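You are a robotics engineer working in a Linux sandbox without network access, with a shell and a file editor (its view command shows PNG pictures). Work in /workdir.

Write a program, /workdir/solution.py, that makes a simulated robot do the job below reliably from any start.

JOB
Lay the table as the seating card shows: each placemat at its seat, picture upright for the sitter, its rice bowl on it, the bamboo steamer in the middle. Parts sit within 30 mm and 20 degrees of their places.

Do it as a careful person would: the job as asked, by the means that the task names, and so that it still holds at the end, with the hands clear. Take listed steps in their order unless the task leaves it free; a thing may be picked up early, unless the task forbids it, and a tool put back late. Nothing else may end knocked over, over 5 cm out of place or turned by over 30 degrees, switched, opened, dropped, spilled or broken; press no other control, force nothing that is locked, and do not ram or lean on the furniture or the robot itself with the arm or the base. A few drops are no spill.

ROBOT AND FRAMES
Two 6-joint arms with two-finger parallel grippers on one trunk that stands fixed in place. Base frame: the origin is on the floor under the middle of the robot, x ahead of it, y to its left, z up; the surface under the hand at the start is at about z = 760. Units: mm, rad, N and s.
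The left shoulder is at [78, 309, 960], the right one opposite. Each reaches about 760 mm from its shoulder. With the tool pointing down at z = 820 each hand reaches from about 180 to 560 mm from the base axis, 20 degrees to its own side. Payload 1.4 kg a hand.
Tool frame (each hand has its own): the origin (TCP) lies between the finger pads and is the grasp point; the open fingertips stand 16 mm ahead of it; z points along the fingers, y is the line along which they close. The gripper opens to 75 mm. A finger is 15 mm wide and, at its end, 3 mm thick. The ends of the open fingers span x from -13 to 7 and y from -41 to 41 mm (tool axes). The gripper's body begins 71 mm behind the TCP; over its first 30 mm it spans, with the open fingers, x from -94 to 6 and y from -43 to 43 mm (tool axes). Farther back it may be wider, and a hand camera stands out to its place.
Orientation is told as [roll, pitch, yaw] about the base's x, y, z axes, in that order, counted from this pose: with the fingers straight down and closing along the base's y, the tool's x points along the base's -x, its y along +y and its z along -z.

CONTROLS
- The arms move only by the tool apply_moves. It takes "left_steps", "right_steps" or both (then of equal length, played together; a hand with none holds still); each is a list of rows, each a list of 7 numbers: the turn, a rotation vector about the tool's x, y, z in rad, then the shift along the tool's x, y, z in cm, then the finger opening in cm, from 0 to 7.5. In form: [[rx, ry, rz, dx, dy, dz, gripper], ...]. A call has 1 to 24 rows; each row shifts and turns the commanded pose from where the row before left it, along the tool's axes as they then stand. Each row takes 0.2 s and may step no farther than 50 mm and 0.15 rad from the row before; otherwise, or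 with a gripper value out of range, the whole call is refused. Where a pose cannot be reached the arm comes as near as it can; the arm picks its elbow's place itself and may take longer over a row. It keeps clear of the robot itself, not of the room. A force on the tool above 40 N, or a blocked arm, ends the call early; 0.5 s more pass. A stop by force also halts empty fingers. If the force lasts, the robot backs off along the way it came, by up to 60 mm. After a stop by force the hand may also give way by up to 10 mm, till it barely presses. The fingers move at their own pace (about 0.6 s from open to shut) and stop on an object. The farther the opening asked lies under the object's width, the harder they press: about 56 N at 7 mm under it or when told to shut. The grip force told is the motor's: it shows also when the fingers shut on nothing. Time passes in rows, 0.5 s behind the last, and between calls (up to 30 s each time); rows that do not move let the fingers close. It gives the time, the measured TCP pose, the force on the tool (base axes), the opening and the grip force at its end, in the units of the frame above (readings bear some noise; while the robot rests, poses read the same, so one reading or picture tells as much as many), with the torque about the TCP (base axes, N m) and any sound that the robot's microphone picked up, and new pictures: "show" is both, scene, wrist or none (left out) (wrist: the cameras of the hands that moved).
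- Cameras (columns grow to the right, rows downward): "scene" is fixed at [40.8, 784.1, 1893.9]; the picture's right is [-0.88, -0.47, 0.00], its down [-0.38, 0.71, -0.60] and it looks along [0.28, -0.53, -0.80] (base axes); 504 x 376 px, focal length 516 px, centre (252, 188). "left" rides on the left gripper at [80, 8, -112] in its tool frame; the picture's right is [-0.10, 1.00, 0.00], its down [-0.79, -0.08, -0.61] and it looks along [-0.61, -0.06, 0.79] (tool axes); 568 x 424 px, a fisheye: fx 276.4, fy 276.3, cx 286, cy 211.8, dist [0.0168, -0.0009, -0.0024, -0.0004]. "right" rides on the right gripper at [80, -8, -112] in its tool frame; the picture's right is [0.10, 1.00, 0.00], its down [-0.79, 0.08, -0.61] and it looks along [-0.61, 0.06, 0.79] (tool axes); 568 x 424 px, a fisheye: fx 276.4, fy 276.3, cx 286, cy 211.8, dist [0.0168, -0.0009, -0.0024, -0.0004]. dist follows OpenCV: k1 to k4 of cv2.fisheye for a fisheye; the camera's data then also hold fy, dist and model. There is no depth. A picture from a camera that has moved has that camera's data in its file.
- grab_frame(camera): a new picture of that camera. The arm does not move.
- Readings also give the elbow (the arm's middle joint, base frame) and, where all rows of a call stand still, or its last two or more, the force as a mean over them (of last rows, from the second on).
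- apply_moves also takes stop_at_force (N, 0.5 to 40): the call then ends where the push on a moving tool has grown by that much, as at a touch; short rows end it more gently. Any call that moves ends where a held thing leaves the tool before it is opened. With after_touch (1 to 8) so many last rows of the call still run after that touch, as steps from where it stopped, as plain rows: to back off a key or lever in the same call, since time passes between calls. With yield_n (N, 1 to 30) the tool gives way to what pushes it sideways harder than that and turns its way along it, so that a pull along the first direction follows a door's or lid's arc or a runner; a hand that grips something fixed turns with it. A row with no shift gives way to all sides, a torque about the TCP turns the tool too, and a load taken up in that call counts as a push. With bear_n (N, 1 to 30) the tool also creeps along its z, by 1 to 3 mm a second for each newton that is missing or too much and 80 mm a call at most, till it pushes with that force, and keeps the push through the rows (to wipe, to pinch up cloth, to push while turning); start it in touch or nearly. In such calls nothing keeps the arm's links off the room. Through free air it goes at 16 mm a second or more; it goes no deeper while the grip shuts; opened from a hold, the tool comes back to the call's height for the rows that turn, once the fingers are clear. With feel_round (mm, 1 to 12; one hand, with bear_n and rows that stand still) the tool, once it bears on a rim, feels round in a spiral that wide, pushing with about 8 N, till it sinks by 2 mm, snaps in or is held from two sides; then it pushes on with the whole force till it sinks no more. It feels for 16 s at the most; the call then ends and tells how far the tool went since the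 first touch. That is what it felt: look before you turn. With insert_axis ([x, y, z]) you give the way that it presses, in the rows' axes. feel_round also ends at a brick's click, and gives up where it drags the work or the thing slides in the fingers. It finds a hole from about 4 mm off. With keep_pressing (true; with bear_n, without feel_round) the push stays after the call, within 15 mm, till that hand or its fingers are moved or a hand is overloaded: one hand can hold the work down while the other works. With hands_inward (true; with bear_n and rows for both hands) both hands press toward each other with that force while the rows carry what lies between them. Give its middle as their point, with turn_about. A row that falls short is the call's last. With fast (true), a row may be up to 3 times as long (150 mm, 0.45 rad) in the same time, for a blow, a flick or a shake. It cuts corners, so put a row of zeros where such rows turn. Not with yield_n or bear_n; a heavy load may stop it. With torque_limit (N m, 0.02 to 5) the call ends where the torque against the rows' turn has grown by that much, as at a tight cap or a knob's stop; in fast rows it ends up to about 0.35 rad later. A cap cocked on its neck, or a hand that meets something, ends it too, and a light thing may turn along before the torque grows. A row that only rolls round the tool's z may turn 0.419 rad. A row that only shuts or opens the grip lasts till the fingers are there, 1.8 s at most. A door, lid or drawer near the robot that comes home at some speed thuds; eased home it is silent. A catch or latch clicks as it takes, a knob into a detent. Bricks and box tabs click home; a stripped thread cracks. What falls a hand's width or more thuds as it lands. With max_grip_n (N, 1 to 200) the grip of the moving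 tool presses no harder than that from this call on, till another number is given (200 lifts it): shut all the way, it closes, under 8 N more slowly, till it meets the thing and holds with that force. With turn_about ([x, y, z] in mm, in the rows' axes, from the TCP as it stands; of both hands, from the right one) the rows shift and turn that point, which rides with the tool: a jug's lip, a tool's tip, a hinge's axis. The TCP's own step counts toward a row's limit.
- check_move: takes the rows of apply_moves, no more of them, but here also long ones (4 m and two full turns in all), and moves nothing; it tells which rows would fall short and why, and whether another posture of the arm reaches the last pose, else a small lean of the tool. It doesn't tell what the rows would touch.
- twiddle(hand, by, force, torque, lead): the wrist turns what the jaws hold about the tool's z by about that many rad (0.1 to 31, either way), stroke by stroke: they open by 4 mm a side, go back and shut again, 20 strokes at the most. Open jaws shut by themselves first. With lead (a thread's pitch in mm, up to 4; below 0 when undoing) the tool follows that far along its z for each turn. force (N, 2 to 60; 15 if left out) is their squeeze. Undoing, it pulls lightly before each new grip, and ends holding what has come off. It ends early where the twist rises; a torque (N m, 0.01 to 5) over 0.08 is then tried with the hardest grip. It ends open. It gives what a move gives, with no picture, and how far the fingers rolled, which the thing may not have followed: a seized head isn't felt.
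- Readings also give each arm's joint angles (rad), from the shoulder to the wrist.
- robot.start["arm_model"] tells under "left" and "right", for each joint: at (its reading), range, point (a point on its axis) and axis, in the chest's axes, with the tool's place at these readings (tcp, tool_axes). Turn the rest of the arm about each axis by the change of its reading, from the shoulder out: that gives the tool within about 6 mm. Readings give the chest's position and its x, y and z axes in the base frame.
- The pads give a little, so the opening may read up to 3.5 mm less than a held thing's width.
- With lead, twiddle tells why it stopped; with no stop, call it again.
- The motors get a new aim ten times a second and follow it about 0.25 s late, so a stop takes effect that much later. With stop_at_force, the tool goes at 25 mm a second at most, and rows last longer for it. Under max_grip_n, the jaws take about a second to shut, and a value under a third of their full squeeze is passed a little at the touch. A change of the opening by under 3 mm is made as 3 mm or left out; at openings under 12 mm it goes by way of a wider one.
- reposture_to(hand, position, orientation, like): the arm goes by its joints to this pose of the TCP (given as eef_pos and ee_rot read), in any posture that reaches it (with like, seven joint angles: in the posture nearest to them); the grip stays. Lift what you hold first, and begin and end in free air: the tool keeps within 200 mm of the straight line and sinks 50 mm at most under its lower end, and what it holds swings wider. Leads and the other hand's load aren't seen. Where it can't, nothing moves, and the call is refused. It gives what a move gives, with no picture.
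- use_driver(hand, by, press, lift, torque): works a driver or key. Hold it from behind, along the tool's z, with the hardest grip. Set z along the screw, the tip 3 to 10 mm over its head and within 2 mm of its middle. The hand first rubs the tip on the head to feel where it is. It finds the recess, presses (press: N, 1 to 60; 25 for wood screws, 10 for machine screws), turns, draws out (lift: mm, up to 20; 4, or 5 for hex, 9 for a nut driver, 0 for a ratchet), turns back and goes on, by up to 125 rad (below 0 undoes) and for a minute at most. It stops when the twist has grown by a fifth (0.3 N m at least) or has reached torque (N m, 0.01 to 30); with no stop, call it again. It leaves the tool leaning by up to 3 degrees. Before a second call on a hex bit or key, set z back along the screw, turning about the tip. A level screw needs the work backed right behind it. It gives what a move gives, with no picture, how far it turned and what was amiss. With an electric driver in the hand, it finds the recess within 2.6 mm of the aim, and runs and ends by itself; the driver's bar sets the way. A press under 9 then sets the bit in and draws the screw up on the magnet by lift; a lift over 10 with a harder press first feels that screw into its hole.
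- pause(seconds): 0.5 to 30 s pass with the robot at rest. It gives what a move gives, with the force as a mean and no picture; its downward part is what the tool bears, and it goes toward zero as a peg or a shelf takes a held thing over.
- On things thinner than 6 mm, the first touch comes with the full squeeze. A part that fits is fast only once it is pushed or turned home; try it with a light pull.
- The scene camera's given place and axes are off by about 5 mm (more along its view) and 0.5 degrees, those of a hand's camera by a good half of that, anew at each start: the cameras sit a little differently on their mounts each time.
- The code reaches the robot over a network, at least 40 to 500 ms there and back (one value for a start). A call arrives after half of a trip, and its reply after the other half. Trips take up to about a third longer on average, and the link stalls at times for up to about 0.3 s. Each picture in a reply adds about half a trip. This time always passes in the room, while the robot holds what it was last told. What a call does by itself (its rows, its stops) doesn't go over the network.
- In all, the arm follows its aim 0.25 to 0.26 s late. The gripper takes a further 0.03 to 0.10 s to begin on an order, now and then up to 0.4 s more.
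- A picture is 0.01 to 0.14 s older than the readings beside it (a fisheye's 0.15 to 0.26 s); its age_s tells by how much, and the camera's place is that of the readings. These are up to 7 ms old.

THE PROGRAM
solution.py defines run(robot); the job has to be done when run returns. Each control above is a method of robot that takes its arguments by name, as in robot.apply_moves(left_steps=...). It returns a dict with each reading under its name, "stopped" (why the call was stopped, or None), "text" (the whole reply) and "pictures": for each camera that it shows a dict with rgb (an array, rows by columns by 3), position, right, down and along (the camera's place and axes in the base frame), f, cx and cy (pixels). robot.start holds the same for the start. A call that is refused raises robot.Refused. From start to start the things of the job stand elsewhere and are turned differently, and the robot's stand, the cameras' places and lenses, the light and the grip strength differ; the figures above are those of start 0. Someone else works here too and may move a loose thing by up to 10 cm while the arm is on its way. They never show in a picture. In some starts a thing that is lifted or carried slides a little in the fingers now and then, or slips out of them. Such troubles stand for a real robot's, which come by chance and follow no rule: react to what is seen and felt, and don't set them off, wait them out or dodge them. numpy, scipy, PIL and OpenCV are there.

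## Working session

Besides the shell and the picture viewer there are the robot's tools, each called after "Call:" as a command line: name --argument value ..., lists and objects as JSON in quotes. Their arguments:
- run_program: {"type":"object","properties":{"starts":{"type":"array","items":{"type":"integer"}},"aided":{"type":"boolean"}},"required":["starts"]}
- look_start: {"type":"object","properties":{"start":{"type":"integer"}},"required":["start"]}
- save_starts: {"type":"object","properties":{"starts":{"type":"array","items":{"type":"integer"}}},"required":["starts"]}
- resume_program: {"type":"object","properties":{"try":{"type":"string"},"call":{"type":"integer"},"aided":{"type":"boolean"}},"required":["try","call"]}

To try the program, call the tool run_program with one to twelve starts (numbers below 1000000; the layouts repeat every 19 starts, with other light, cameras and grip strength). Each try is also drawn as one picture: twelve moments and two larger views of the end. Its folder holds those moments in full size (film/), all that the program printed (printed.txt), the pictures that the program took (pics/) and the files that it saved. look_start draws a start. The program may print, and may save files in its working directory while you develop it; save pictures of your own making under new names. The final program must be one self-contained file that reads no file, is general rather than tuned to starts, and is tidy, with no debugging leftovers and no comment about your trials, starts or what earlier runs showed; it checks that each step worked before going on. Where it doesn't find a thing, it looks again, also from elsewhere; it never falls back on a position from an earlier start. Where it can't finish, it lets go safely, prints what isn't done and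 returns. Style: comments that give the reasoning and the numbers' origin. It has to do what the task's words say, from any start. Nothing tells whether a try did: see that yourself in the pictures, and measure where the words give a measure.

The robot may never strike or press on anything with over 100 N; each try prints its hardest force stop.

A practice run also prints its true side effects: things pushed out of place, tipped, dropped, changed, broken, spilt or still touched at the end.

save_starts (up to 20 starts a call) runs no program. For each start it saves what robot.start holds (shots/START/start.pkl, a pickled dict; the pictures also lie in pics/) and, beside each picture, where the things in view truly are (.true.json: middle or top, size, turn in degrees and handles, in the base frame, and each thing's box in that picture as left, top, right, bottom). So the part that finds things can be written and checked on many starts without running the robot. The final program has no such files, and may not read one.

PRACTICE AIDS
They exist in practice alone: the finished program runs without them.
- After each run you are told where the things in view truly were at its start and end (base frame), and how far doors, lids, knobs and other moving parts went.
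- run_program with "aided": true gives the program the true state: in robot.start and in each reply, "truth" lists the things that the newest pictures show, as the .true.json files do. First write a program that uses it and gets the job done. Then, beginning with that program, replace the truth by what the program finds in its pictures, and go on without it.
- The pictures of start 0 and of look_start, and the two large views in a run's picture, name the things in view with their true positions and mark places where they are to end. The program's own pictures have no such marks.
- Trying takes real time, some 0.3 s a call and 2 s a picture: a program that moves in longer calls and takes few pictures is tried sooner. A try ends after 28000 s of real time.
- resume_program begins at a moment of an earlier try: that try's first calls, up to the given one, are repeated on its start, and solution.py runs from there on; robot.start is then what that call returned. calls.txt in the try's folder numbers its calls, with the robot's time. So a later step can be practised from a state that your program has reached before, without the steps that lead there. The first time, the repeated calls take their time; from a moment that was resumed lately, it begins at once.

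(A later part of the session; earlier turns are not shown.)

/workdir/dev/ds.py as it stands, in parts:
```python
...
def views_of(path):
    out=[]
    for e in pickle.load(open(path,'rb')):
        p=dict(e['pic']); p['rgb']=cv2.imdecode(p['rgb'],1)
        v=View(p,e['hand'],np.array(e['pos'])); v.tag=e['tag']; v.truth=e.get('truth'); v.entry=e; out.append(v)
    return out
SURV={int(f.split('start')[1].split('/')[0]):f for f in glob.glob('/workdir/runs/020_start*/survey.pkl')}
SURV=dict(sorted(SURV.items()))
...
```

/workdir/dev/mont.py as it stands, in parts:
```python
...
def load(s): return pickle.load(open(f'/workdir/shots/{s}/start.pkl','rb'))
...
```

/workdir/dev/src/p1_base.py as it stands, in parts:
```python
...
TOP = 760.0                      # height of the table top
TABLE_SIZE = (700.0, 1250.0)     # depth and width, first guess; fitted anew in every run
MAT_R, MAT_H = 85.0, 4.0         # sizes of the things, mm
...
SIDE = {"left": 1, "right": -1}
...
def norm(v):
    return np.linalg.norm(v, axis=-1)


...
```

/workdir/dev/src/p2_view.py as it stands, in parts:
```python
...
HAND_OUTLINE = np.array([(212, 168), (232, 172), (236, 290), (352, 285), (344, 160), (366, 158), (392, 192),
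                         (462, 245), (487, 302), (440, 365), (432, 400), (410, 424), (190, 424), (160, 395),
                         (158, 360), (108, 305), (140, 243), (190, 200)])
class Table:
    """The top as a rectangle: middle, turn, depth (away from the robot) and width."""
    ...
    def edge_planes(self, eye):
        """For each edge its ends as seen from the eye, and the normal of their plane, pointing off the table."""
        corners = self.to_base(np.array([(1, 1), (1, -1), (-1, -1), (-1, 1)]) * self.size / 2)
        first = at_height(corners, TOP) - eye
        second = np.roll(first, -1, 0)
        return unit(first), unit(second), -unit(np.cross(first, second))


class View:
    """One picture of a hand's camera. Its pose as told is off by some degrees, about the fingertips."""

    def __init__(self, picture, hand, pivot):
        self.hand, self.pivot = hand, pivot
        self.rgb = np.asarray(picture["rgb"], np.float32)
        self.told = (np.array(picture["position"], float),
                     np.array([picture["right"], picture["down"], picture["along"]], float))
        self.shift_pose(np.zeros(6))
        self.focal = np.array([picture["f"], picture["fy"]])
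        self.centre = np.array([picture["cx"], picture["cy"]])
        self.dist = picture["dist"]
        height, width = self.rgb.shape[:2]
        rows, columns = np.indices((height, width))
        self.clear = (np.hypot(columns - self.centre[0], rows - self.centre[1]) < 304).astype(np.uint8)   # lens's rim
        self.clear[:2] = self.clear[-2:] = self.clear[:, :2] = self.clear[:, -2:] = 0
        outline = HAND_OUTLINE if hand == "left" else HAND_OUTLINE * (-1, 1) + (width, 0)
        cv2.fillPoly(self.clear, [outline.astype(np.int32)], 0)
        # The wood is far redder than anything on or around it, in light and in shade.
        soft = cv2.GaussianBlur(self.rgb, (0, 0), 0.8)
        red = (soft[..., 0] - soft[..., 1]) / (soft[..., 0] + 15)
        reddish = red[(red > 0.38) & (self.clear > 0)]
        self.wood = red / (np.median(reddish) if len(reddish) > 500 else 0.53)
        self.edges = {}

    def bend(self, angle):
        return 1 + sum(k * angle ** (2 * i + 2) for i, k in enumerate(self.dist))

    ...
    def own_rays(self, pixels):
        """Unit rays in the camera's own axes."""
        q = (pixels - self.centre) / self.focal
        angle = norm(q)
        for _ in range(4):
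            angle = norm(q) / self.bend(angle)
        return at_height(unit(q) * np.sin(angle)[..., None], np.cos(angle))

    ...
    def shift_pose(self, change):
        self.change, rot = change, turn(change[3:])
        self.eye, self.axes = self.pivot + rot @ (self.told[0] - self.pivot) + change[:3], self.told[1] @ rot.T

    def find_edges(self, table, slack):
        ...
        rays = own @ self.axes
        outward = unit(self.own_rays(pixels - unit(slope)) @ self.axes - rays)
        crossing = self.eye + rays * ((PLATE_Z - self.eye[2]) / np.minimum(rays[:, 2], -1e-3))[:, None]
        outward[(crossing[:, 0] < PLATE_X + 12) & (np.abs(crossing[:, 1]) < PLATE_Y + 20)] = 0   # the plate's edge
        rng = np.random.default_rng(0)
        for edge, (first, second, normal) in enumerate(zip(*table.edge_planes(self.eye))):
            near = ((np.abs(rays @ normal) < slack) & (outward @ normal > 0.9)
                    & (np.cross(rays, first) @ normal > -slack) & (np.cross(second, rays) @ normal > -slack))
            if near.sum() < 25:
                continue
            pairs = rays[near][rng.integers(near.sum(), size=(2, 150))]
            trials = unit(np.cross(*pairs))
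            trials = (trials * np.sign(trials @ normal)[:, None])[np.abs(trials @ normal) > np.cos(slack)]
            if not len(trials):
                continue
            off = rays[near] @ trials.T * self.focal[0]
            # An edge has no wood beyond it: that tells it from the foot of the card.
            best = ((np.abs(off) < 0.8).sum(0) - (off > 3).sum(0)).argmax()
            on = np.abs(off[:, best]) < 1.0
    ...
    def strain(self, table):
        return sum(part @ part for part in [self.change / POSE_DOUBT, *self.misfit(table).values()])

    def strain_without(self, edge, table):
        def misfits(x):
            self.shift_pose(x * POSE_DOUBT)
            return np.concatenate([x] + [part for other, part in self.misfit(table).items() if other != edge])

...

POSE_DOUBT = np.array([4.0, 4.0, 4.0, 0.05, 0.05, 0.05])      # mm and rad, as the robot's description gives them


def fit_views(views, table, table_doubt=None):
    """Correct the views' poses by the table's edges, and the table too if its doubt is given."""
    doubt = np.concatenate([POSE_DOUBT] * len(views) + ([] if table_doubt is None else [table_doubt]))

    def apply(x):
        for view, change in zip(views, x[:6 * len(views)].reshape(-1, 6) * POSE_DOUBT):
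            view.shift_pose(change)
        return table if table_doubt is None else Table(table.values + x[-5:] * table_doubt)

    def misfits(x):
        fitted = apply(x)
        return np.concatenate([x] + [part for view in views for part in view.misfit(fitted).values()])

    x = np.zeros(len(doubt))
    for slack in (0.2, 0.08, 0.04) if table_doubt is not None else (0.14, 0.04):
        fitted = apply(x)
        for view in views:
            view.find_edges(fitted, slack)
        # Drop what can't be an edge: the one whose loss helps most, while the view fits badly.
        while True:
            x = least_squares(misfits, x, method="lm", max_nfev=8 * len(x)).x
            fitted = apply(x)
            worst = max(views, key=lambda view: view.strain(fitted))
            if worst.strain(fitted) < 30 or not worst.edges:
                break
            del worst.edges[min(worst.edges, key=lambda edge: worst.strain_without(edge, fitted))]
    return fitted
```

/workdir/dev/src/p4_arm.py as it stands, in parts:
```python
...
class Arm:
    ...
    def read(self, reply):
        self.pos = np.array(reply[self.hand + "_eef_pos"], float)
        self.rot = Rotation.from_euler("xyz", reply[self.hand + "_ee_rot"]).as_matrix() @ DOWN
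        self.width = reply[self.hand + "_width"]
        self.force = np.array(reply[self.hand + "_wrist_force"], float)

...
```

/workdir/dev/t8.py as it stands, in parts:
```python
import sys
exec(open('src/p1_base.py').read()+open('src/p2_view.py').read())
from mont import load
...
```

```bash
cd /workdir; cat dev/src/p4_arm.py dev/src/p5_scene.py
```

```text
# ---------------------------------------------------------------- the arms

# Measures from the arm model: axis of the first joint, upper arm, forearm, wrist link, and wrist to TCP.
SHOULDER_X, SHOULDER_Y, SHOULDER_Z, SHOULDER_OUT = 60.0, 300.0, 960.0, 20.0
UPPER_ARM, FOREARM, WRIST_LINK, HAND_Z, HAND_X = 264.0, 252.3, 73.9, 166.4, 44.2
LEAST_BEND = 0.64                # nearer to full stretch the arm's force reading runs wild
TIP = 16.0                       # the fingertips stand this far ahead of the TCP
DOWN = np.diag([-1.0, 1.0, -1.0])


def shoulder(hand):
    return np.array([SHOULDER_X, SHOULDER_Y * SIDE[hand]])


def dot(a, b):
    return (a * b).sum(-1)


def about(axis, angle):
    angle = np.asarray(angle, float)
    return turn(angle.reshape(-1, 1) * np.eye(3)[axis]).reshape(angle.shape + (3, 3))


def pointing(azimuth, tilt, roll):
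    """Tool axes with the fingers swung outward from straight down by tilt, and rolled about themselves."""
    return about(2, azimuth) @ about(1, -np.asarray(tilt)) @ DOWN @ about(2, roll)


def posture_of(hand, pos, rot):
    """Azimuth, shoulder lift, elbow bend, wrist pitch, sway and roll for poses of the TCP."""
    x, z = rot[..., 0], rot[..., 2]
    wrist = pos - HAND_Z * z - HAND_X * x - at_height(shoulder(hand), SHOULDER_Z)
    azimuth = bearing(wrist)
    out = at_height(towards(azimuth), 0.0)
    across = np.cross(UP, out)
    pitch = np.arctan2(dot(z, out), z[..., 2]) % (2 * np.pi)
    link = np.sin(pitch)[..., None] * out + np.cos(pitch)[..., None] * UP
    unrolled = np.cross(across, link)
    roll = np.arctan2(dot(np.cross(unrolled, x), z), dot(unrolled, x))
    end = wrist - WRIST_LINK * link
    far, high = dot(end, out) - SHOULDER_OUT, end[..., 2]
    bend = np.arccos(np.clip((far ** 2 + high ** 2 - UPPER_ARM ** 2 - FOREARM ** 2) / (2 * UPPER_ARM * FOREARM), -1, 1))
    lift = np.arctan2(far, high) - np.arctan2(FOREARM * np.sin(bend), UPPER_ARM + FOREARM * np.cos(bend))
    return np.stack([azimuth, lift, bend, pitch, np.arcsin(np.clip(dot(z, across), -1, 1)), roll], -1)


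def pose_of(hand, posture):
    azimuth, lift, bend, pitch, sway, roll = np.moveaxis(posture, -1, 0)
    far = SHOULDER_OUT + UPPER_ARM * np.sin(lift) + FOREARM * np.sin(lift + bend) + WRIST_LINK * np.sin(pitch)
    high = SHOULDER_Z + UPPER_ARM * np.cos(lift) + FOREARM * np.cos(lift + bend) + WRIST_LINK * np.cos(pitch)
    rot = about(2, azimuth) @ about(1, pitch) @ about(0, -sway) @ about(2, roll)
    wrist = at_height(shoulder(hand) + far[..., None] * towards(azimuth), high)
    return wrist + HAND_Z * rot[..., 2] + HAND_X * rot[..., 0], rot


def reaches(hand, pos, rot):
    """Whether the joints allow these poses, with 0.07 rad to spare."""
    azimuth, lift, bend, pitch, sway, roll = np.moveaxis(posture_of(hand, pos, rot), -1, 0)
    return ((bend > LEAST_BEND) & (bend < 2.6) & (np.abs(pitch - lift - bend - 0.24) < 1.47)
            & (np.abs(sway) < 1.0) & (np.abs(roll) < 1.99) & (np.abs(azimuth) < 1.45))


def hand_points(opening):
    """Points on the outside of the hand, in tool axes."""
    points = []
    # Each finger widens from its tip: (height above the tip, front edge, thickness).
    for height, front, thick in ((0, -13, 3), (20, -32, 10), (40, -54, 18), (58, -78, 26), (75, -94, 32)):
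        points += [(x, side * (opening / 2 + thick), TIP - height)
                   for x in (front, (front + 7) / 2, 7) for side in (-1, 1)]
    points += [(x, y, z) for x in (-94, -44, 6) for y in (-50, 0, 50) for z in (-68, -101)]      # body
    points += [(x, y, z) for x in (45, 75, 105) for y in (-22, 22) for z in (-100, -135)]        # camera
    points += [(-44 + x, y, z) for x, y in ((-35, 0), (35, 0), (0, -35), (0, 35)) for z in (-140, -190)]
    return np.array(points, float)


class Hindered(Exception):
    """A move was cut short."""


class Arm:
    """Keeps track of the commanded pose, from which every row counts, and turns paths into rows."""

    def __init__(self, robot, hand):
        self.robot, self.hand = robot, hand
        self.opening = 75.0
        self.holding = False
        self.read(robot.start)
        self.aim = self.pos, self.rot

    def read(self, reply):
        self.pos = np.array(reply[self.hand + "_eef_pos"], float)
        self.rot = Rotation.from_euler("xyz", reply[self.hand + "_ee_rot"]).as_matrix() @ DOWN
        self.width = reply[self.hand + "_width"]
        self.force = np.array(reply[self.hand + "_wrist_force"], float)

    @property
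    def tip(self):
        return self.pos + TIP * self.rot[:, 2]

    def send(self, rows, **options):
        for first in range(0, len(rows), 24):
            reply = self.robot.apply_moves(**{self.hand + "_steps": rows[first:first + 24]}, **options)
            self.read(reply)
            if reply["stopped"] or "out of reach" in reply["text"]:
                self.aim = self.pos, self.rot
                raise Hindered(f"{self.hand} arm: {reply['stopped'] or 'out of reach'}")

    def follow(self, positions, rotations, pace, rest=0, **options):
        """Go through these poses at no more than pace mm a row, then stand still for some rows."""
        pos, rot = self.aim
        rows = []
        for next_pos, next_rot in zip(positions, rotations):
            swing = Rotation.from_matrix(rot.T @ next_rot).as_rotvec()
            count = int(np.ceil(max(norm(next_pos - pos) / pace, norm(swing) / 0.145, 1e-6)))
            step = (next_pos - pos) / count
            for _ in range(count):
                rows.append([*(swing / count), *(rot.T @ step / 10), self.opening / 10])
                rot = rot @ turn(swing / count)
            pos = next_pos
        self.aim = pos, rot
        self.send(rows + [[0.0] * 6 + [self.opening / 10]] * rest, **options)

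    def move(self, pose, pace):
        self.follow([pose[0]], [pose[1]], pace)

    def shift(self, by, pace, rest=0):
        self.follow([self.aim[0] + by], [self.aim[1]], pace, rest)

    def grip(self, opening):
        self.opening = opening
        self.send([[0.0] * 6 + [opening / 10]])

    def travel(self, goal, opening):
        """Go through free air by the joints: every pose on that way can be reached if both ends can."""
        self.opening = opening
        first, last = posture_of(self.hand, *self.aim), posture_of(self.hand, *goal)
        pos, rot = pose_of(self.hand, np.linspace(first, last, 200))
        swing = Rotation.from_matrix(rot[:-1].transpose(0, 2, 1) @ rot[1:]).magnitude()
        rows = np.r_[0, np.cumsum(np.maximum(norm(np.diff(pos, axis=0)) / 36, swing / 0.135))]
        picks = np.searchsorted(rows, np.linspace(0, rows[-1], int(rows[-1]) + 2)[1:] - 1e-9)
        self.follow(pos[picks], rot[picks], 45, rest=1)


# ---------------------------------------------------------------- the map of the table

SIZES = {"mat": (MAT_R, MAT_H), "bowl": (BOWL_R, BOWL_H), "steamer": (STEAMER_R, STEAMER_H)}
CARD_DEPTH, CARD_H = 130.0, 230.0


class Thing:
    def __init__(self, kind, xy):
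        self.kind, self.xy = kind, np.array(xy, float)
        self.radius, self.height = SIZES[kind]
        self.seat = None         # of a mat: the seat that shows its picture, once that is known
        self.heading = None      # of a mat: where the top of its picture points
        self.below = []          # of a mat: the mats that it lies on
        self.colour = None       # of a bowl
        self.fresh = False       # seen since a hand last touched anything


class Seat:
    def __init__(self, xy, heading, colour, picture):
        self.xy, self.heading, self.colour, self.picture = xy, heading, colour, picture


def segment_distance(xy, a, b):
    share = np.clip(dot(xy - a, b - a) / (dot(b - a, b - a) + 1e-9), 0, 1)
    return norm(xy - a - share[..., None] * (b - a))


def resample(points, step):
    along = np.r_[0, np.cumsum(norm(np.diff(points, axis=0)))]
    marks = np.linspace(0, along[-1], int(along[-1] / step) + 2)
    return np.stack([np.interp(marks, along, points[:, i]) for i in (0, 1)], -1)


class Scene:
    """Where things stand, and where there is room."""

    def __init__(self, table, card_foot, seats, middle):
        self.table, self.card_foot, self.seats, self.middle = table, card_foot, seats, middle
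        self.things = []
        axes = [np.arange(-half + 50, half - 49, 10.0) for half in table.size / 2]
        self.grid = table.to_base(np.stack(np.meshgrid(*axes, indexing="ij"), -1))

    def all(self, *kinds, but=()):
        return [t for t in self.things if t.kind in kinds and t not in but]

    def tall(self, but=()):
        return self.all("bowl", "steamer", but=but)

    def covered(self, mat):
        return any(mat in other.below for other in self.all("mat"))

    def card_gap(self, xy):
        left, right = self.card_foot
        local = spin(xy - (left + right) / 2, np.pi / 2 - bearing(left - right)) - (CARD_DEPTH / 2, 0)
        beyond = np.abs(local) - (CARD_DEPTH / 2, norm(left - right) / 2)
        return norm(np.maximum(beyond, 0)) + np.minimum(beyond.max(-1), 0)

    def room(self, xy, radius, others=()):
        """The least gap between a disc at xy and the table's edge, the card or these things."""
        gap = np.minimum(self.table.margin(xy), self.card_gap(xy))
        for other in others:
            gap = np.minimum(gap, norm(xy - other.xy) - other.radius)
        return gap - radius

    def headroom(self, pos, rot, opening, but=()):
        """The least gap between a hand at these poses and anything that stands up."""
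        points = pos[..., None, :] + hand_points(opening) @ np.swapaxes(rot, -1, -2)
        xy, z = points[..., :2], points[..., 2]
        gap = np.minimum(np.maximum(self.card_gap(xy), z - TOP - CARD_H), np.maximum(xy[..., 0] - PLATE_X, z - PLATE_Z))
        for hand in SIDE:
            gap = np.minimum(gap, norm(xy - shoulder(hand)) - 60)
        for thing in self.tall(but):
            gap = np.minimum(gap, np.maximum(norm(xy - thing.xy) - thing.radius, z - TOP - MAT_H - thing.height))
        return gap.min(-1)

    def in_the_way(self, thing):
        """The things that a thing must go round: a carried one passes over the mats."""
        return self.all(*SIZES, but=[thing] + thing.below) if thing.kind == "mat" else self.tall([thing])

    def ways_from(self, thing):
        """Cheapest ways over the grid. Tight places cost more, and going through other things very much."""
        room = self.room(self.grid, thing.radius, self.in_the_way(thing))
        cost = 1 + 2 * np.clip(1 - room / 25, 0, 1) ** 2 + np.where(room < 0, 5 - 2 * room, 0)
        cost = (cost + 1000 * (self.room(self.grid, thing.radius) < 0)).ravel()
        index = np.arange(cost.size).reshape(room.shape)
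        links = [(index[:, :-1], index[:, 1:]), (index[:-1], index[1:]),
                 (index[:-1, :-1], index[1:, 1:]), (index[:-1, 1:], index[1:, :-1])]
        a, b = (np.concatenate([link[i].ravel() for link in links]) for i in (0, 1))
        cells = self.grid.reshape(-1, 2)
        graph = coo_matrix((norm(cells[a] - cells[b]) * (cost[a] + cost[b]) / 2, (a, b)), (cost.size,) * 2)
        return dijkstra(graph, directed=False, indices=norm(cells - thing.xy).argmin(), return_predecessors=True)

    def route(self, thing, goal):
        """A way of few straight legs to the goal, in 10 mm steps, and the things that block it."""
        cells, others = self.grid.reshape(-1, 2), self.in_the_way(thing)
        before = self.ways_from(thing)[1]
        chain = [norm(cells - goal).argmin()]
        while before[chain[-1]] >= 0:
            chain.append(before[chain[-1]])
        points = np.array([thing.xy, *cells[chain[-2:0:-1]], goal])
        room = np.minimum(self.room(points, thing.radius, others), 18)
        corners = [0]
        while corners[-1] < len(points) - 1:
            i = corners[-1]
            for j in range(len(points) - 1, i, -1):
                leg = np.linspace(points[i], points[j], j - i + 1)
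                if (self.room(leg, thing.radius, others) >= room[i:j + 1] - 3).all():
                    break
            corners.append(j)
        path = resample(points[corners], 10)
        gaps = [norm(path - other.xy) - other.radius - thing.radius for other in others]
        return path, [other for other, gap in zip(others, gaps)
                      if gap[-1] < -4 or gap.min() < min(gap[0], 0) - 4]

    def lane_gap(self, xy, radius):
        """The gap to the lanes along which the mats go, from the middle of the table to the seats."""
        return np.min([segment_distance(xy, self.middle, seat.xy) for seat in self.seats], 0) - MAT_R - radius
```

```bash
cd /workdir; cat dev/src/p6_acts.py dev/src/p7_look.py dev/e1.py dev/ds.py
```

```text
# ---------------------------------------------------------------- work with the fingertips

TILTS = np.arange(0.0, 0.66, 0.05)
QUARTER = np.pi / 2


def tip_pose(hand, xy, z, tilt, roll):
    """The pose that puts the shut fingertips at xy, leaning in the plane of the arm."""
    rot = pointing(bearing(xy - shoulder(hand)), tilt, roll)
    return at_height(xy, z) - TIP * rot[..., 2], rot


def least_tilt(hand, path, roll, most):
    """The most upright tool that reaches all along a path on the table, or None."""
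    for tilt in TILTS[TILTS <= most]:
        if reaches(hand, *tip_pose(hand, path, TOP + 8, tilt, roll)).all():
            return tilt
    return None


def raised(hand, pose, by):
    """The pose lifted, and drawn in as far as the arm needs it."""
    pos, rot = pose
    inward = at_height(unit(shoulder(hand) - pos[:2]), 0.0)
    trials = pos + by * UP + np.arange(0, 80, 4.0)[:, None] * inward
    return trials[reaches(hand, trials, rot).argmax()], rot


def touch_down(arm, pose):
    """Set the shut fingers lightly on the surface that the pose names."""
    arm.travel(raised(arm.hand, pose, 85), 0)
    arm.aim = arm.pos, arm.rot
    arm.move(raised(arm.hand, pose, 16), 20)
    arm.move((pose[0] - 7 * UP, pose[1]), 3.5)       # under 20 mm a second the touch is soft


def lift_off(arm):
    """Take the sideways pull out of the soft arm first, or it would flick the mat as it rises."""
    pos, rot = arm.pos, arm.aim[1]
    arm.follow([at_height(pos[:2], arm.aim[0][2]), pos + 10 * UP], [rot, rot], 8)
    arm.move(raised(arm.hand, arm.aim, 75), 30)


def slide(arm, path, tilt, roll, depth, leg):
    """Slide the fingertips along a path, commanded depth mm under the surface (about 0.35 N a mm).

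    The soft arm trails its command by some centimetres, so every few points
    the command is set ahead by as much as the fingertips trailed.
    """
    lead = 1.2 * depth * unit(path[1] - path[0])
    arm.move(tip_pose(arm.hand, path[0], arm.tip[2] - depth, tilt, roll), 5)
    for first in range(1, len(path), leg):
        part = path[first:first + leg]
        swerve = bearing(path[first:first + leg + 1][-1] - part[-1] + 1e-6 * (part[-1] - path[first - 1])) - bearing(path[first] - path[first - 1])
        leads = [spin(lead, wrap(swerve) * (i + 1) / len(part)) for i in range(len(part))]
        arm.follow(*tip_pose(arm.hand, part + leads, arm.tip[2] - depth, tilt, roll), 14)
        DBG("  slide err", part[-1] - arm.tip[:2], "lead", leads[-1], "z", round(arm.tip[2]), "dz", round(arm.tip[2] - (arm.aim[0] + TIP * arm.aim[1][:, 2])[2]), "F", arm.force)
        lead = leads[-1] + 0.8 * (part[-1] - arm.tip[:2])
        lead *= min(1, 45 / (norm(lead) + 1e-9))
    for _ in range(2):
        short = path[-1] - arm.tip[:2]
        if not 3 < norm(short) < 25:
            break
        arm.shift(at_height(short, 0.0), 8)


def plan_slide(scene, path, most_tilt=0.6):
    """The arm, tilt and roll that can slide along the path best, or None."""
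    options = []
    for hand in SIDE:
        for roll in (QUARTER, -QUARTER, 0.0):
            tilt = least_tilt(hand, path, roll, most_tilt)
            if tilt is not None:
                gap = scene.headroom(*tip_pose(hand, path, TOP, tilt, roll), 0).min()
                far = norm(path - shoulder(hand)).mean()
                if gap > 10:
                    options.append((tilt + far / 1000 - min(gap, 35) / 100 + 0.1 * (roll == 0), hand, tilt, roll))
    return min(options)[1:] if options else None


def plan_drag(scene, path):
    """How to drag a mat along as much of a path as one arm can: (finger path, hand, tilt, roll) or None.

    Pressed in its middle, a mat keeps its heading; off the middle only where the reach asks for it.
    """
    for length in range(min(len(path), 30), 1, -3):
        part = path[:length]
        inward = unit(min((shoulder(hand) - part[-1] for hand in SIDE), key=norm))
        for offset in (0, 15, 30, 45, 60):
            how = plan_slide(scene, part + offset * inward)
            if how:
                return (part + offset * inward, *how)
    return None


def drag(arm, path, tilt, roll, level, depth):
    touch_down(arm, tip_pose(arm.hand, path[0], TOP + level * MAT_H, tilt, roll))
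    slide(arm, path, tilt, roll, depth, 6)
    lift_off(arm)


# A mat on the bare table can't be twisted from above; it turns when its rim is pushed at a slant.
SLANT = 0.70                     # between the push and the rim's normal; the fingertip slips from about 0.8


def stroke_paths(centre, heading, amount, count):
    """Ways of a mat's middle and of the fingertip on its rim, and the rim's inward normal there.

    Under a push at a constant slant, mat and finger swing about one pivot, MAT_R / sin(SLANT) to the side.
    """
    sense = np.sign(amount)
    angles = heading[..., None] + np.linspace(0, amount, count)
    arms = MAT_R / np.sin(SLANT) * towards(angles + sense * QUARTER)
    middles = centre[..., None, :] + arms[..., :1, :] - arms
    normals = towards(angles + sense * SLANT)
    return middles, middles - (MAT_R + 4) * normals, normals


def plan_stroke(scene, mat, amount, centres, costs):
    """The cheapest stroke from one of these places: (centre, heading, hand, tilt, roll) or None."""
    headings = np.arange(-np.pi, np.pi, np.pi / 18)
    middles, fingers, normals = stroke_paths(centres[:, None], headings, amount, 5)
    fingers = np.concatenate([fingers[..., :1, :] - 18 * normals[..., :1, :], fingers], -2)
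    others = scene.in_the_way(mat)
    room = np.minimum(scene.room(middles[..., 1:, :], MAT_R, others), scene.room(fingers, 12, others)[..., 1:]).min(-1)
    room = np.minimum(room, scene.room(fingers[..., 0, :], 12, others))
    cost = costs[:, None] + 0.5 * norm(middles[..., -1, :] - mat.seat.xy) - 4 * np.minimum(room, 30)
    options = []
    for hand in SIDE:
        out = fingers[..., 1:, :] - shoulder(hand)
        tilt = np.maximum(norm(fingers - shoulder(hand)).max(-1) - 495, 0) / 235
        push = bearing(normals) - bearing(out)
        for sense in (1, -1):
            # The side of the finger that meets the rim has to be steep, or it rides up on the mat.
            lean = np.tan(0.35 - tilt[..., None] * np.sign(np.cos(push)))
            overhang = (np.maximum(-sense * np.sin(push), 0) + lean * np.abs(np.cos(push))).max(-1)
            total = cost + 250 * tilt + 200 * np.maximum(overhang, 0)
            options += [(total[i, j], i, j, hand, sense * QUARTER)
                        for i, j in np.argwhere((room > 6) & (tilt < 0.33) & (overhang < 0.45))]
    for _, i, j, hand, roll in sorted(options)[:400]:
        tilt = least_tilt(hand, fingers[i, j], roll, 0.36)
        if tilt is not None and scene.headroom(*tip_pose(hand, fingers[i, j], TOP, tilt, roll), 0).min() > 12:
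            return centres[i], headings[j], hand, tilt, roll
    return None


def stroke(arm, centre, heading, amount, tilt, roll):
    _, fingers, normals = stroke_paths(centre, np.array(heading), amount, int(abs(amount) * 20) + 2)
    start = fingers[0] - 18 * normals[0]
    touch_down(arm, tip_pose(arm.hand, start, TOP, tilt, roll))
    slide(arm, np.linspace(start, fingers[0] + 5 * normals[0], 3), tilt, roll, 6, 2)
    slide(arm, fingers + 5 * normals[0], tilt, roll, 6, 3)
    lift_off(arm)


def plan_nudge(scene, mat, direction):
    """A hand and tool axes with which the opening fingers push the mat this way, or None."""
    spots = mat.xy - np.array([[55.0], [MAT_R + 10]]) * towards(direction)
    for tilt in TILTS[TILTS <= 0.5]:
        for hand in sorted(SIDE, key=lambda h: norm(spots[1] - shoulder(h))):
            for yaw in (direction - QUARTER, direction + QUARTER):
                for rot in (pointing(yaw, tilt, 0.0), pointing(yaw, -tilt, 0.0)):
                    pos = at_height(spots, TOP + 10) - TIP * rot[:, 2]
                    if reaches(hand, pos, rot).all() and scene.headroom(pos, rot, 75).min() > 10:
                        return hand, rot
    return None


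def nudge(arm, mat, direction, rot, sink):
    """Push the top mat of a stack by itself.

    Only an arm at rest holds its height to a millimetre. So the fingers feel the mat's top,
    hover beside its rim, sink mm lower, and push it by opening.
    """
    along = towards(direction)
    touch_down(arm, (at_height(mat.xy - 55 * along, TOP + 2 * MAT_H) - TIP * rot[:, 2], rot))
    level = arm.tip[2] - sink
    arm.shift(14 * UP, 7)
    spot = mat.xy - (MAT_R + 10) * along
    arm.shift(at_height(spot - arm.tip[:2], 0.0), 12)
    arm.shift(at_height(spot - arm.tip[:2], 0.0), 12)
    for _ in range(12):
        off = level - arm.tip[2]
        DBG("  hover", round(-off, 1), arm.tip[:2] - spot, np.degrees(Rotation.from_matrix(arm.rot @ rot.T).as_rotvec()))
        if abs(off) < 0.6:
            break
        arm.shift(np.clip(0.8 * off, -3, 3) * UP, 3, rest=1)
    for opening in (25, 50, 75):
        arm.grip(opening)
        DBG("  open", round(arm.tip[2] - level, 1), arm.tip[:2] - spot)
    arm.move(raised(arm.hand, arm.aim, 80), 25)


# ---------------------------------------------------------------- carrying by the rim

# Distance of the grasp from the middle, its height, the flare of the wall, and the opening.
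RIM = {"bowl": (52.0, 48.0, 0.30, 48.0), "steamer": (84.0, 44.0, 0.0, 30.0)}
SWINGS = np.linspace(-1.9, 1.9, 21)


def rim_pose(hand, kind, xy, rise, side, swing, extra):
    """The fingers astride the rim, which lies on this side of the tool; extra lean gains reach."""
    reach, height, flare, _ = RIM[kind]
    yaw = bearing(xy - shoulder(hand)) + swing
    inward = side * towards(yaw + QUARTER)
    pos = at_height(xy - inward * (reach + height * np.asarray(extra))[..., None], TOP + height + rise)
    return pos, about(2, yaw) @ DOWN @ about(0, -side * (flare + extra))


def plan_carry(scene, thing, path, rise):
    """The best arm and grasp for carrying a thing along a path: (hand, side, swings, extra leans) or None."""
    options = []
    share = np.linspace(0, 1, len(path))
    pairs = np.stack(np.indices((len(SWINGS),) * 2), -1).reshape(-1, 2)
    between = pairs[:, :1] + share * (pairs[:, 1:] - pairs[:, :1])
    rises = np.r_[0, np.full(len(path) - 2, rise), 0][:, None]
    for hand in SIDE:
        for side in (1, -1):
            extra = np.full((len(path), len(SWINGS)), np.nan)
            for lean in np.arange(0.3 if thing.kind == "bowl" else 0.15, -0.01, -0.05):
                pose = rim_pose(hand, thing.kind, path[:, None], rise + 15, side, SWINGS, np.full(extra.shape, lean))
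                extra[reaches(hand, *pose)] = lean
            pose = rim_pose(hand, thing.kind, path[:, None], rises, side, SWINGS, np.nan_to_num(extra))
            gap = scene.headroom(*pose, RIM[thing.kind][3], [thing])
            merit = np.where(np.isnan(extra) | (gap < 8), -1e4, np.minimum(gap, 35) - 100 * np.nan_to_num(extra))
            steps = np.arange(len(path))
            on_way = np.minimum(merit[steps, np.floor(between).astype(int)], merit[steps, np.ceil(between).astype(int)])
            total = (on_way.min(1) + on_way[:, 0] + on_way[:, -1] - 0.5 * np.abs(pairs[:, 0] - pairs[:, 1])
                     - 2 * np.abs(SWINGS[pairs]).max(1))
            best = total.argmax()
            if on_way[best].min() > -1e3:
                leans = np.maximum(extra[steps, np.floor(between[best]).astype(int)],
                                   extra[steps, np.ceil(between[best]).astype(int)])
                options.append((total[best], hand, side, np.interp(between[best], np.arange(len(SWINGS)), SWINGS), leans))
    return max(options, key=lambda option: option[0])[1:] if options else None


def clear_of_rim(hand, pose, by=75):
    """The pose drawn back along the fingers."""
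    pos, rot = pose
    return raised(hand, (pos - 30 * rot[:, 2], rot), by - 30)


def carry(arm, thing, path, rise, floors, side, swings, leans):
    """Take a thing by its rim and carry it low, so that a slip does no harm."""
    kind, opening = thing.kind, RIM[thing.kind][3]
    grasp = rim_pose(arm.hand, kind, path[0], floors[0], side, swings[0], leans[0])
    arm.travel(clear_of_rim(arm.hand, grasp), opening)
    arm.aim = arm.pos, arm.rot
    arm.move((grasp[0] - 38 * grasp[1][:, 2], grasp[1]), 15)
    arm.shift(grasp[0] - 38 * grasp[1][:, 2] - arm.pos, 10)
    arm.follow([arm.aim[0] + 38 * grasp[1][:, 2]], [grasp[1]], 5)
    arm.grip(0)
    DBG("  grasp", arm.pos - grasp[0], "width", arm.width)
    if arm.width < 1.2:
        raise Hindered(f"the fingers missed the {kind}")
    arm.holding = True
    offset = arm.aim[0] - arm.pos
    pos, rot = rim_pose(arm.hand, kind, path, rise, side, swings, leans + 0.06)     # the load bends it back
    arm.move((pos[0] + offset, rot[0]), 6)
    sag = max(pos[0, 2] - arm.pos[2], 0) * UP
    arm.follow(pos + offset + sag, rot, 22, rest=1)
    DBG("  carried", arm.pos - pos[-1], "sag", sag[2], "width", arm.width)
    goal = rim_pose(arm.hand, kind, path[-1], floors[1], side, swings[-1], leans[-1])
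    drift = at_height((arm.aim[0] - arm.pos)[:2], 0.0)
    arm.move((goal[0] + drift + sag + 8 * UP, rot[-1]), 6)
    arm.move((goal[0] + drift - 2 * UP, rot[-1]), 3)
    DBG("  set", arm.pos - goal[0], "width", arm.width)
    let_go(arm, opening)


def let_go(arm, opening):
    arm.holding = False
    arm.grip(opening * 0.8)
    arm.move((arm.aim[0] - 35 * arm.rot[:, 2], arm.aim[1]), 9)
    arm.move(raised(arm.hand, arm.aim, 45), 25)


# ---------------------------------------------------------------- looking

CAMERA = np.array([80.0, 0.0, -112.0])     # the camera's place in tool axes
FREE_VIEW = 0.22                           # the fingers leave the view free around this angle off their axis


def look_pose(hand, xy):
    """A pose from which the camera sees xy from 330 mm above the table, clear of the fingers."""
    far, azimuth = norm(xy - shoulder(hand)), np.clip(bearing(xy - shoulder(hand)), -1.2, 1.2)
    for out in np.arange(np.clip(far - 100, 170, 350), 150, -15):
        rot = pointing(azimuth, max(np.arctan2(far - out, 330) - FREE_VIEW, 0.03), 0.0)
        pos = at_height(shoulder(hand) + out * towards(azimuth), TOP + 330) - rot @ CAMERA
        if reaches(hand, pos, rot):
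            break
    return pos, rot


def card_pose(hand, face, distance):
    """A pose from which the camera looks nearly level at a point on the card's face."""
    azimuth, dip = bearing(face[:2] - shoulder(hand)), 0.25
    rot = pointing(azimuth, QUARTER - dip - FREE_VIEW, 0.0)
    return face - distance * at_height(np.cos(dip) * towards(azimuth), -np.sin(dip)) - rot @ CAMERA, rot


def rest_pose(hand):
    return look_pose(hand, shoulder(hand) + 330 * towards(0.3 * SIDE[hand]))


def DBG(*a): print(*a)
import pickle
def run(robot):
    arms={h:Arm(robot,h) for h in SIDE}; out=[]
    def snap(h,tag):
        r=robot.grab_frame(camera=h); p=dict(r['pictures'][h]); p['rgb']=cv2.imencode('.png',p['rgb'])[1]
        out.append(dict(tag=tag,hand=h,pic=p,truth=r.get('truth'),pos=arms[h].pos,rot=arms[h].rot))
    arms['right'].travel(rest_pose('right'),75)
    for h in ('left','right'):
        s=SIDE[h]; a=arms[h]
        for tag,xy in (('far',(700,0)),('near',(330,60*s)),('end',(520,450*s))):
            a.travel(look_pose(h,np.array(xy,float)),75); snap(h,tag)
            if tag=='far' and h=='right':
                pose=card_pose(h,np.array([770,0,870.]),350); a.travel(pose,75); snap(h,'card')
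        a.travel(rest_pose(h),75); snap(h,'rest')
    pickle.dump(out,open('survey.pkl','wb'))
import pickle,glob,os
exec(''.join(open(f'/workdir/dev/src/{f}').read() for f in sorted(os.listdir('/workdir/dev/src')) if f.endswith('.py')))
def DBG(*a): pass
np.set_printoptions(precision=1,suppress=True,linewidth=200)
def views_of(path):
    out=[]
    for e in pickle.load(open(path,'rb')):
        p=dict(e['pic']); p['rgb']=cv2.imdecode(p['rgb'],1)
        v=View(p,e['hand'],np.array(e['pos'])); v.tag=e['tag']; v.truth=e.get('truth'); v.entry=e; out.append(v)
    return out
SURV={int(f.split('start')[1].split('/')[0]):f for f in glob.glob('/workdir/runs/020_start*/survey.pkl')}
SURV=dict(sorted(SURV.items()))
def fit_table(vs): return fit_views([v for v in vs if v.tag!='card'],Table([545,0,0.0,*TABLE_SIZE]),np.array([100,100,.2,15,15]))
```

```bash
cd /workdir; cat dev/mont.py dev/tr.py dev/build_x.sh; python3 -c "
import pickle
s=pickle.load(open('shots/0/start.pkl','rb'))
print(s.keys())
for k,p in s['pictures'].items(): print(k,{a:(b if a!='rgb' else b.shape) for a,b in p.items()})
"; ls shots/0 shots/0/pics; cat shots/0/pics/000_scene.true.json | head -c 1500
```

```text
import pickle, numpy as np, cv2
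def load(s): return pickle.load(open(f'/workdir/shots/{s}/start.pkl','rb'))
if __name__=='__main__':
    for k,(a,b) in enumerate([(0,9),(9,19)]):
        ims=[]
        for s in range(a,b):
            im=load(s)['pictures']['scene']['rgb'][:,:,::-1].copy()
            cv2.putText(im,str(s),(5,25),0,0.9,(0,255,255),2); ims.append(im)
        while len(ims)%3: ims.append(ims[0]*0)
        cv2.imwrite(f'/workdir/dev/m{k}.png',np.vstack([np.hstack(ims[i:i+3]) for i in range(0,len(ims),3)]))
    for s in range(19):
        d=load(s); p=d['pictures']['scene']; print(s,p['position'],p['along'],p['f'],d['left_eef_pos'],d['right_eef_pos'],d['chest position'])
import json,glob
def truth(s):
    T={}
    for f in glob.glob(f'/workdir/shots/{s}/pics/*.true.json'):
        for t in json.load(open(f))['things']:
            T[(t['name'],tuple(t['centre']))]=t
    return [T[k] for k in sorted(T)]
if __name__=='__main__':
  for s in range(19):
    print(s,' | '.join(f"{t['name'].replace(' placemat','').replace('rice bowl','B').replace('bamboo ','')} {t['centre'][0]:.0f},{t['centre'][1]:.0f},{t['centre'][2]:.0f} y{t['yaw']:.0f}" for t in truth(s)))
  print({(t['name'],tuple(t['size'])) for s in range(19) for t in truth(s)})
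  print({k for s in range(19) for t in truth(s) for k in t})
cat src/p1_base.py src/p4_arm.py xl2.py e1.py > ../solution.py
dict_keys(['stopped', 'text', 'time', 'left_eef_pos', 'left_ee_rot', 'left_wrist_force', 'left_wrist_torque', 'left_width', 'left_grasp_force', 'left_joint angles', 'left_elbow', 'right_eef_pos', 'right_ee_rot', 'right_wrist_force', 'right_wrist_torque', 'right_width', 'right_grasp_force', 'right_joint angles', 'right_elbow', 'chest position', 'chest axes', 'pictures', 'arm_model'])
scene {'position': array([  40.8,  784.1, 1893.9]), 'right': array([-0.8815, -0.4721,  0.    ]), 'down': array([-0.378 ,  0.7058, -0.5992]), 'along': array([ 0.2829, -0.5282, -0.8006]), 'f': 516.5, 'cx': 252.0, 'cy': 188.0, 'age_s': 0.087, 'rgb': (376, 504, 3)}
right {'position': array([ 282.8, -225.8, 1079.6]), 'right': array([-0.0974,  0.9952,  0.0068]), 'down': array([0.7871, 0.0729, 0.6125]), 'along': array([ 0.609 ,  0.065 , -0.7905]), 'f': 276.4, 'cx': 286.0, 'cy': 211.8, 'fy': 276.3, 'dist': array([ 0.0168, -0.0009, -0.0024, -0.0004]), 'model': 'fisheye', 'age_s': 0.215, 'rgb': (424, 568, 3)}
left {'position': array([ 202.2,  439.4, 1100.1]), 'right': array([0.0945, 0.9954, 0.0146]), 'down': array([ 0.791, -0.084,  0.606]), 'along': array([ 0.6045, -0.0458, -0.7953]), 'f': 276.4, 'cx': 286.0, 'cy': 211.8, 'fy': 276.3, 'dist': array([ 0.0168, -0.0009, -0.0024, -0.0004]), 'model': 'fisheye', 'age_s': 0.175, 'rgb': (424, 568, 3)}
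shots/0:
pics
start.pkl

shots/0/pics:
000_left.json
000_left.png
000_left.true.json
000_right.json
000_right.png
000_right.true.json
000_scene.json
000_scene.png
000_scene.true.json
{"time_s": 0.0, "things": [{"name": "cat placemat", "centre": [504.0, -119.0, 762.0], "size": [170.0, 170.0, 4.0], "yaw": -24.0, "tilt": 0, "foot_top_z": [760.0, 764.0], "box": [254, 121, 287, 159]}, {"name": "rice bowl", "centre": [340.0, 219.0, 789.0], "size": [115.0, 112.0, 58.0], "yaw": 6.0, "tilt": 0, "foot_top_z": [760.0, 818.0], "box": [229, 228, 276, 268]}, {"name": "rabbit placemat", "centre": [545.0, 67.0, 766.0], "size": [170.0, 170.0, 4.0], "yaw": -154.0, "tilt": 0, "foot_top_z": [764.0, 768.0], "box": [182, 157, 243, 191]}, {"name": "rice bowl", "centre": [321.0, 381.0, 789.0], "size": [115.0, 112.0, 58.0], "yaw": 170.0, "tilt": 0, "foot_top_z": [760.0, 818.0], "box": [200, 279, 251, 329]}, {"name": "pink bear placemat", "centre": [553.0, 69.0, 762.0], "size": [170.0, 170.0, 4.0], "yaw": 91.0, "tilt": 0, "foot_top_z": [760.0, 764.0], "box": [179, 157, 209, 190]}, {"name": "rice bowl", "centre": [559.0, 307.0, 789.0], "size": [115.0, 112.0, 58.0], "yaw": 80.0, "tilt": 0, "foot_top_z": [760.0, 818.0], "box": [132, 220, 166, 258]}, {"name": "brown bear placemat", "centre": [491.0, -38.0, 770.0], "size": [170.0, 170.0, 4.0], "yaw": -162.0, "tilt": 0, "foot_top_z": [768.0, 772.0], "box": [218, 139, 279, 185]}, {"name": "rice bowl", "centre": [360.0, -523.0, 789.0], "size": [115.0, 112.0, 58.0], "yaw": -78.0, "tilt": 0, "foot_top_z": [760.0, 818.0], "box": [339, 54, 376, 83]}, {"name": "dog placemat", "centre": [524.0, -104.0, 766.0], "size": [170.0, 170.0, 4.0], "yaw"
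```

```bash
cd /workdir; python3 -c "
import cv2,numpy as np,pickle
ims=[pickle.load(open(f'shots/{s}/start.pkl','rb'))['pictures']['scene']['rgb'][...,::-1] for s in (1,4,8,15)]
cv2.imwrite('dev/a.png',np.vstack([np.hstack(ims[:2]),np.hstack(ims[2:])]))"
```

```text
(no output)
```

View /workdir/dev/a.png

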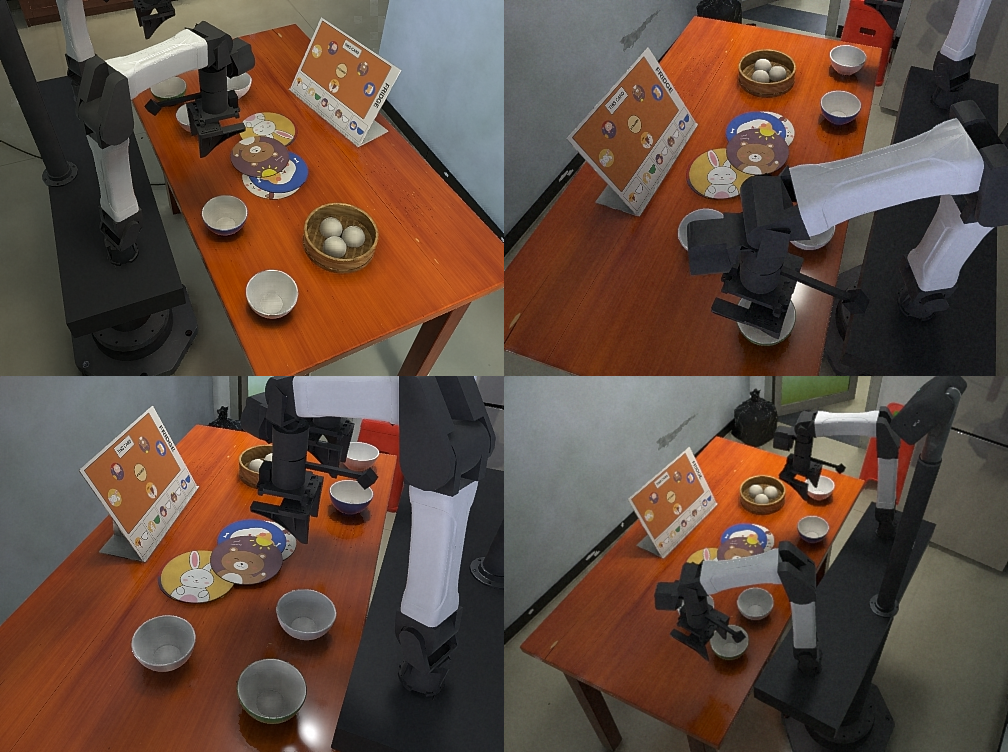

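```bash
cd /workdir/dev; python3 - <<'E'
import re
p='src/p2_view.py'; s=open(p).read()
s=s.replace('''    """One picture of a hand's camera. Its pose as told is off by some degrees, about the fingertips."""

    def __init__(self, picture, hand, pivot):
        self.hand, self.pivot = hand, pivot
        self.rgb = np.asarray(picture["rgb"], np.float32)
        self.told = (np.array(picture["position"], float),
                     np.array([picture["right"], picture["down"], picture["along"]], float))
        self.shift_pose(np.zeros(6))
        self.focal = np.array([picture["f"], picture["fy"]])
        self.centre = np.array([picture["cx"], picture["cy"]])
        self.dist = picture["dist"]
        height, width = self.rgb.shape[:2]
        rows, columns = np.indices((height, width))
        self.clear = (np.hypot(columns - self.centre[0], rows - self.centre[1]) < 304).astype(np.uint8)   # lens's rim
        self.clear[:2] = self.clear[-2:] = self.clear[:, :2] = self.clear[:, -2:] = 0
        outline = HAND_OUTLINE if hand == "left" else HAND_OUTLINE * (-1, 1) + (width, 0)
        cv2.fillPoly(self.clear, [outline.astype(np.int32)], 0)
''','''    """One picture. A hand camera's pose as told is off by some degrees, about the fingertips (the pivot)."""

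    def __init__(self, picture, hand=None, pivot=None):
        self.rgb = np.asarray(picture["rgb"], np.float32)
        self.told = (np.array(picture["position"], float),
                     np.array([picture["right"], picture["down"], picture["along"]], float))
        self.pivot = pivot if hand else self.told[0]
        self.doubt = np.repeat([4.0, 0.05] if hand else [5.0, 0.008], 3)     # mm and rad, from the robot's description
        self.shift_pose(np.zeros(6))
        self.focal = np.array([picture["f"], picture.get("fy", picture["f"])])
        self.centre = np.array([picture["cx"], picture["cy"]])
        self.dist = picture["dist"] if hand else (1 / 3, 2 / 15, 17 / 315, 62 / 2835)     # a pinhole: the series of tan
        height, width = self.rgb.shape[:2]
        rows, columns = np.indices((height, width))
        self.clear = (np.hypot(columns - self.centre[0], rows - self.centre[1]) < 304).astype(np.uint8)   # lens's rim
        self.clear[:2] = self.clear[-2:] = self.clear[:, :2] = self.clear[:, -2:] = 0
        if hand:
            outline = HAND_OUTLINE if hand == "left" else HAND_OUTLINE * (-1, 1) + (width, 0)
            cv2.fillPoly(self.clear, [outline.astype(np.int32)], 0)
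''')
s=s.replace("for _ in range(4):\n            angle = norm(q) / self.bend(angle)","for _ in range(5):\n            angle = norm(q) / self.bend(angle)")
s=s.replace('''            if near.sum() < 25:
                continue
''','''            if near.sum() < 25 or normal[2] > 0.12:       # seen from outside, the top's side passes for the top
                continue
''')
s=s.replace("[self.change / POSE_DOUBT, *","[self.change / self.doubt, *").replace("self.shift_pose(x * POSE_DOUBT)","self.shift_pose(x * self.doubt)")
s=s.replace('''POSE_DOUBT = np.array([4.0, 4.0, 4.0, 0.05, 0.05, 0.05])      # mm and rad, as the robot's description gives them


''','')
s=s.replace('''    doubt = np.concatenate([POSE_DOUBT] * len(views) + ([] if table_doubt is None else [table_doubt]))

    def apply(x):
        for view, change in zip(views, x[:6 * len(views)].reshape(-1, 6) * POSE_DOUBT):
            view.shift_pose(change)
''','''
    def apply(x):
        for view, change in zip(views, x[:6 * len(views)].reshape(-1, 6)):
            view.shift_pose(change * view.doubt)
''').replace("x = np.zeros(len(doubt))","x = np.zeros(6 * len(views) + (0 if table_doubt is None else 5))")
open(p,'w').write(s)
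p='src/p1_base.py'; s=open(p).read()
s=s.replace("(700.0, 1250.0)     # depth and width, first guess; fitted anew in every run","(700.0, 1240.0)     # depth and width as measured; its place is fitted in every run")
open(p,'w').write(s)
E
cat > t15.py <<'E'
exec(open('/workdir/dev/ds.py').read())
from mont import load
import time
for s,f in SURV.items():
    vs=[v for v in views_of(f) if v.tag!='card']
    st=load(s)
    sc=View(st['pictures']['scene']); 
    own=[View(st['pictures'][h],h,np.array(st[h+'_eef_pos'])) for h in SIDE]
    for name,L in (('all',vs+[sc]+own),('few',[sc]+own+[v for v in vs if v.tag in('end','far')])):
        t0=time.time()
        t=fit_views(L,Table([535,0,0.0,*TABLE_SIZE]),np.array([100,100,.2,5,5]))
        print(s,name,t.middle,round(np.degrees(t.yaw),2),t.size,'scene edges',list(sc.edges),[list(v.edges) for v in own],'nz',sc.change[:3],np.degrees(sc.change[3:]),round(time.time()-t0,1))
print(t.edge_planes(sc.eye)[2],sc.eye)
E
python3 t15.py
```

```text
1 all [571.6 -16.5] 3.46 [ 700. 1240.] scene edges [1, 2] [[2], [2]] nz [-0.8 -0.  -0.1] [ 0.2 -0.3  0.4] 0.7
1 few [570.4 -17. ] 3.41 [ 700. 1240.] scene edges [1, 2] [[2], [2]] nz [-1.4 -0.  -0.2] [ 0.2 -0.2  0.3] 0.3
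2 all [ 583.3 -174.1] 4.21 [ 700.  1239.8] scene edges [2, 3] [[2], [2]] nz [-2.2  0.3 -0.4] [0.1 0.3 0. ] 0.8
2 few [ 582.3 -174.2] 4.19 [ 700.  1239.8] scene edges [2, 3] [[2], [2]] nz [-2.5  0.3 -0.4] [0.1 0.4 0. ] 0.4
4 all [566.8  -6.9] 2.14 [ 700. 1240.] scene edges [2, 3] [[2], [2]] nz [-1.9 -0.1  0.1] [0.  0.2 0.2] 0.8
4 few [566.8  -6.9] 2.14 [ 700. 1240.] scene edges [2, 3] [[2], [2]] nz [-1.9 -0.1  0.1] [0.  0.2 0.2] 0.4
5 all [523.6  28.4] 3.08 [ 700. 1240.] scene edges [2, 3] [[2], []] nz [-1.  -0.1 -0.1] [-0.   0.2  0. ] 0.8
5 few [523.6  28.4] 3.08 [ 700. 1240.] scene edges [2, 3] [[2], []] nz [-1.  -0.1 -0.1] [-0.   0.2  0. ] 0.4
8 all [528.7  -0.2] 2.13 [ 700. 1240.] scene edges [2] [[], []] nz [ 0.  0. -0.] [ 0. -0. -0.] 0.8
8 few [528.7  -0.2] 2.13 [ 700. 1240.] scene edges [2] [[], []] nz [ 0.  0. -0.] [ 0. -0. -0.] 0.3
10 all [527.3  -9. ] 3.52 [ 700. 1240.] scene edges [2, 3] [[], []] nz [0. 0. 0.] [ 0. -0. -0.] 0.6
10 few [527.3  -9. ] 3.52 [ 700. 1240.] scene edges [2, 3] [[], []] nz [0. 0. 0.] [ 0. -0. -0.] 0.3
12 all [527.4 -45.9] 4.09 [ 700.  1239.9] scene edges [3] [[], [2]] nz [-0.   0.1 -0. ] [0. 0. 0.] 0.7
12 few [527.4 -45.9] 4.09 [ 700.  1239.9] scene edges [3] [[], [2]] nz [-0.   0.1 -0. ] [0. 0. 0.] 0.3
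15 all [570.    4.1] 3.45 [ 700. 1240.] scene edges [2, 3] [[2], [2]] nz [-0.6 -0.  -0.1] [ 0.1  0.3 -0. ] 0.8
15 few [570.4   4.1] 3.45 [ 700. 1240.] scene edges [2, 3] [[2], [2]] nz [-0.5 -0.  -0.1] [ 0.1  0.2 -0. ] 0.4
16 all [503.2 -14.3] 3.48 [ 700. 1240.] scene edges [1, 2] [[], []] nz [0.1 0.  0.1] [-0.  0. -0.] 0.8
16 few [503.2 -14.3] 3.48 [ 700. 1240.] scene edges [1, 2] [[], []] nz [0.1 0.  0.1] [-0.  0. -0.] 0.4
18 all [519.8  -1.1] 4.05 [ 700. 1240.] scene edges [2] [[2], []] nz [1.5 0.1 0.1] [ 0.  -0.2 -0. ] 0.7
18 few [519.8  -1.1] 4.05 [ 700. 1240.] scene edges [2] [[2], []] nz [1.5 0.1 0.1] [ 0.  -0.2 -0. ] 0.3
[[ 0.8  0.1  0.6]
 [ 0.1 -0.9  0.4]
 [-1.  -0.1 -0.1]
 [-0.1  0.8  0.5]] [  92.3 -109.4 1856. ]
```

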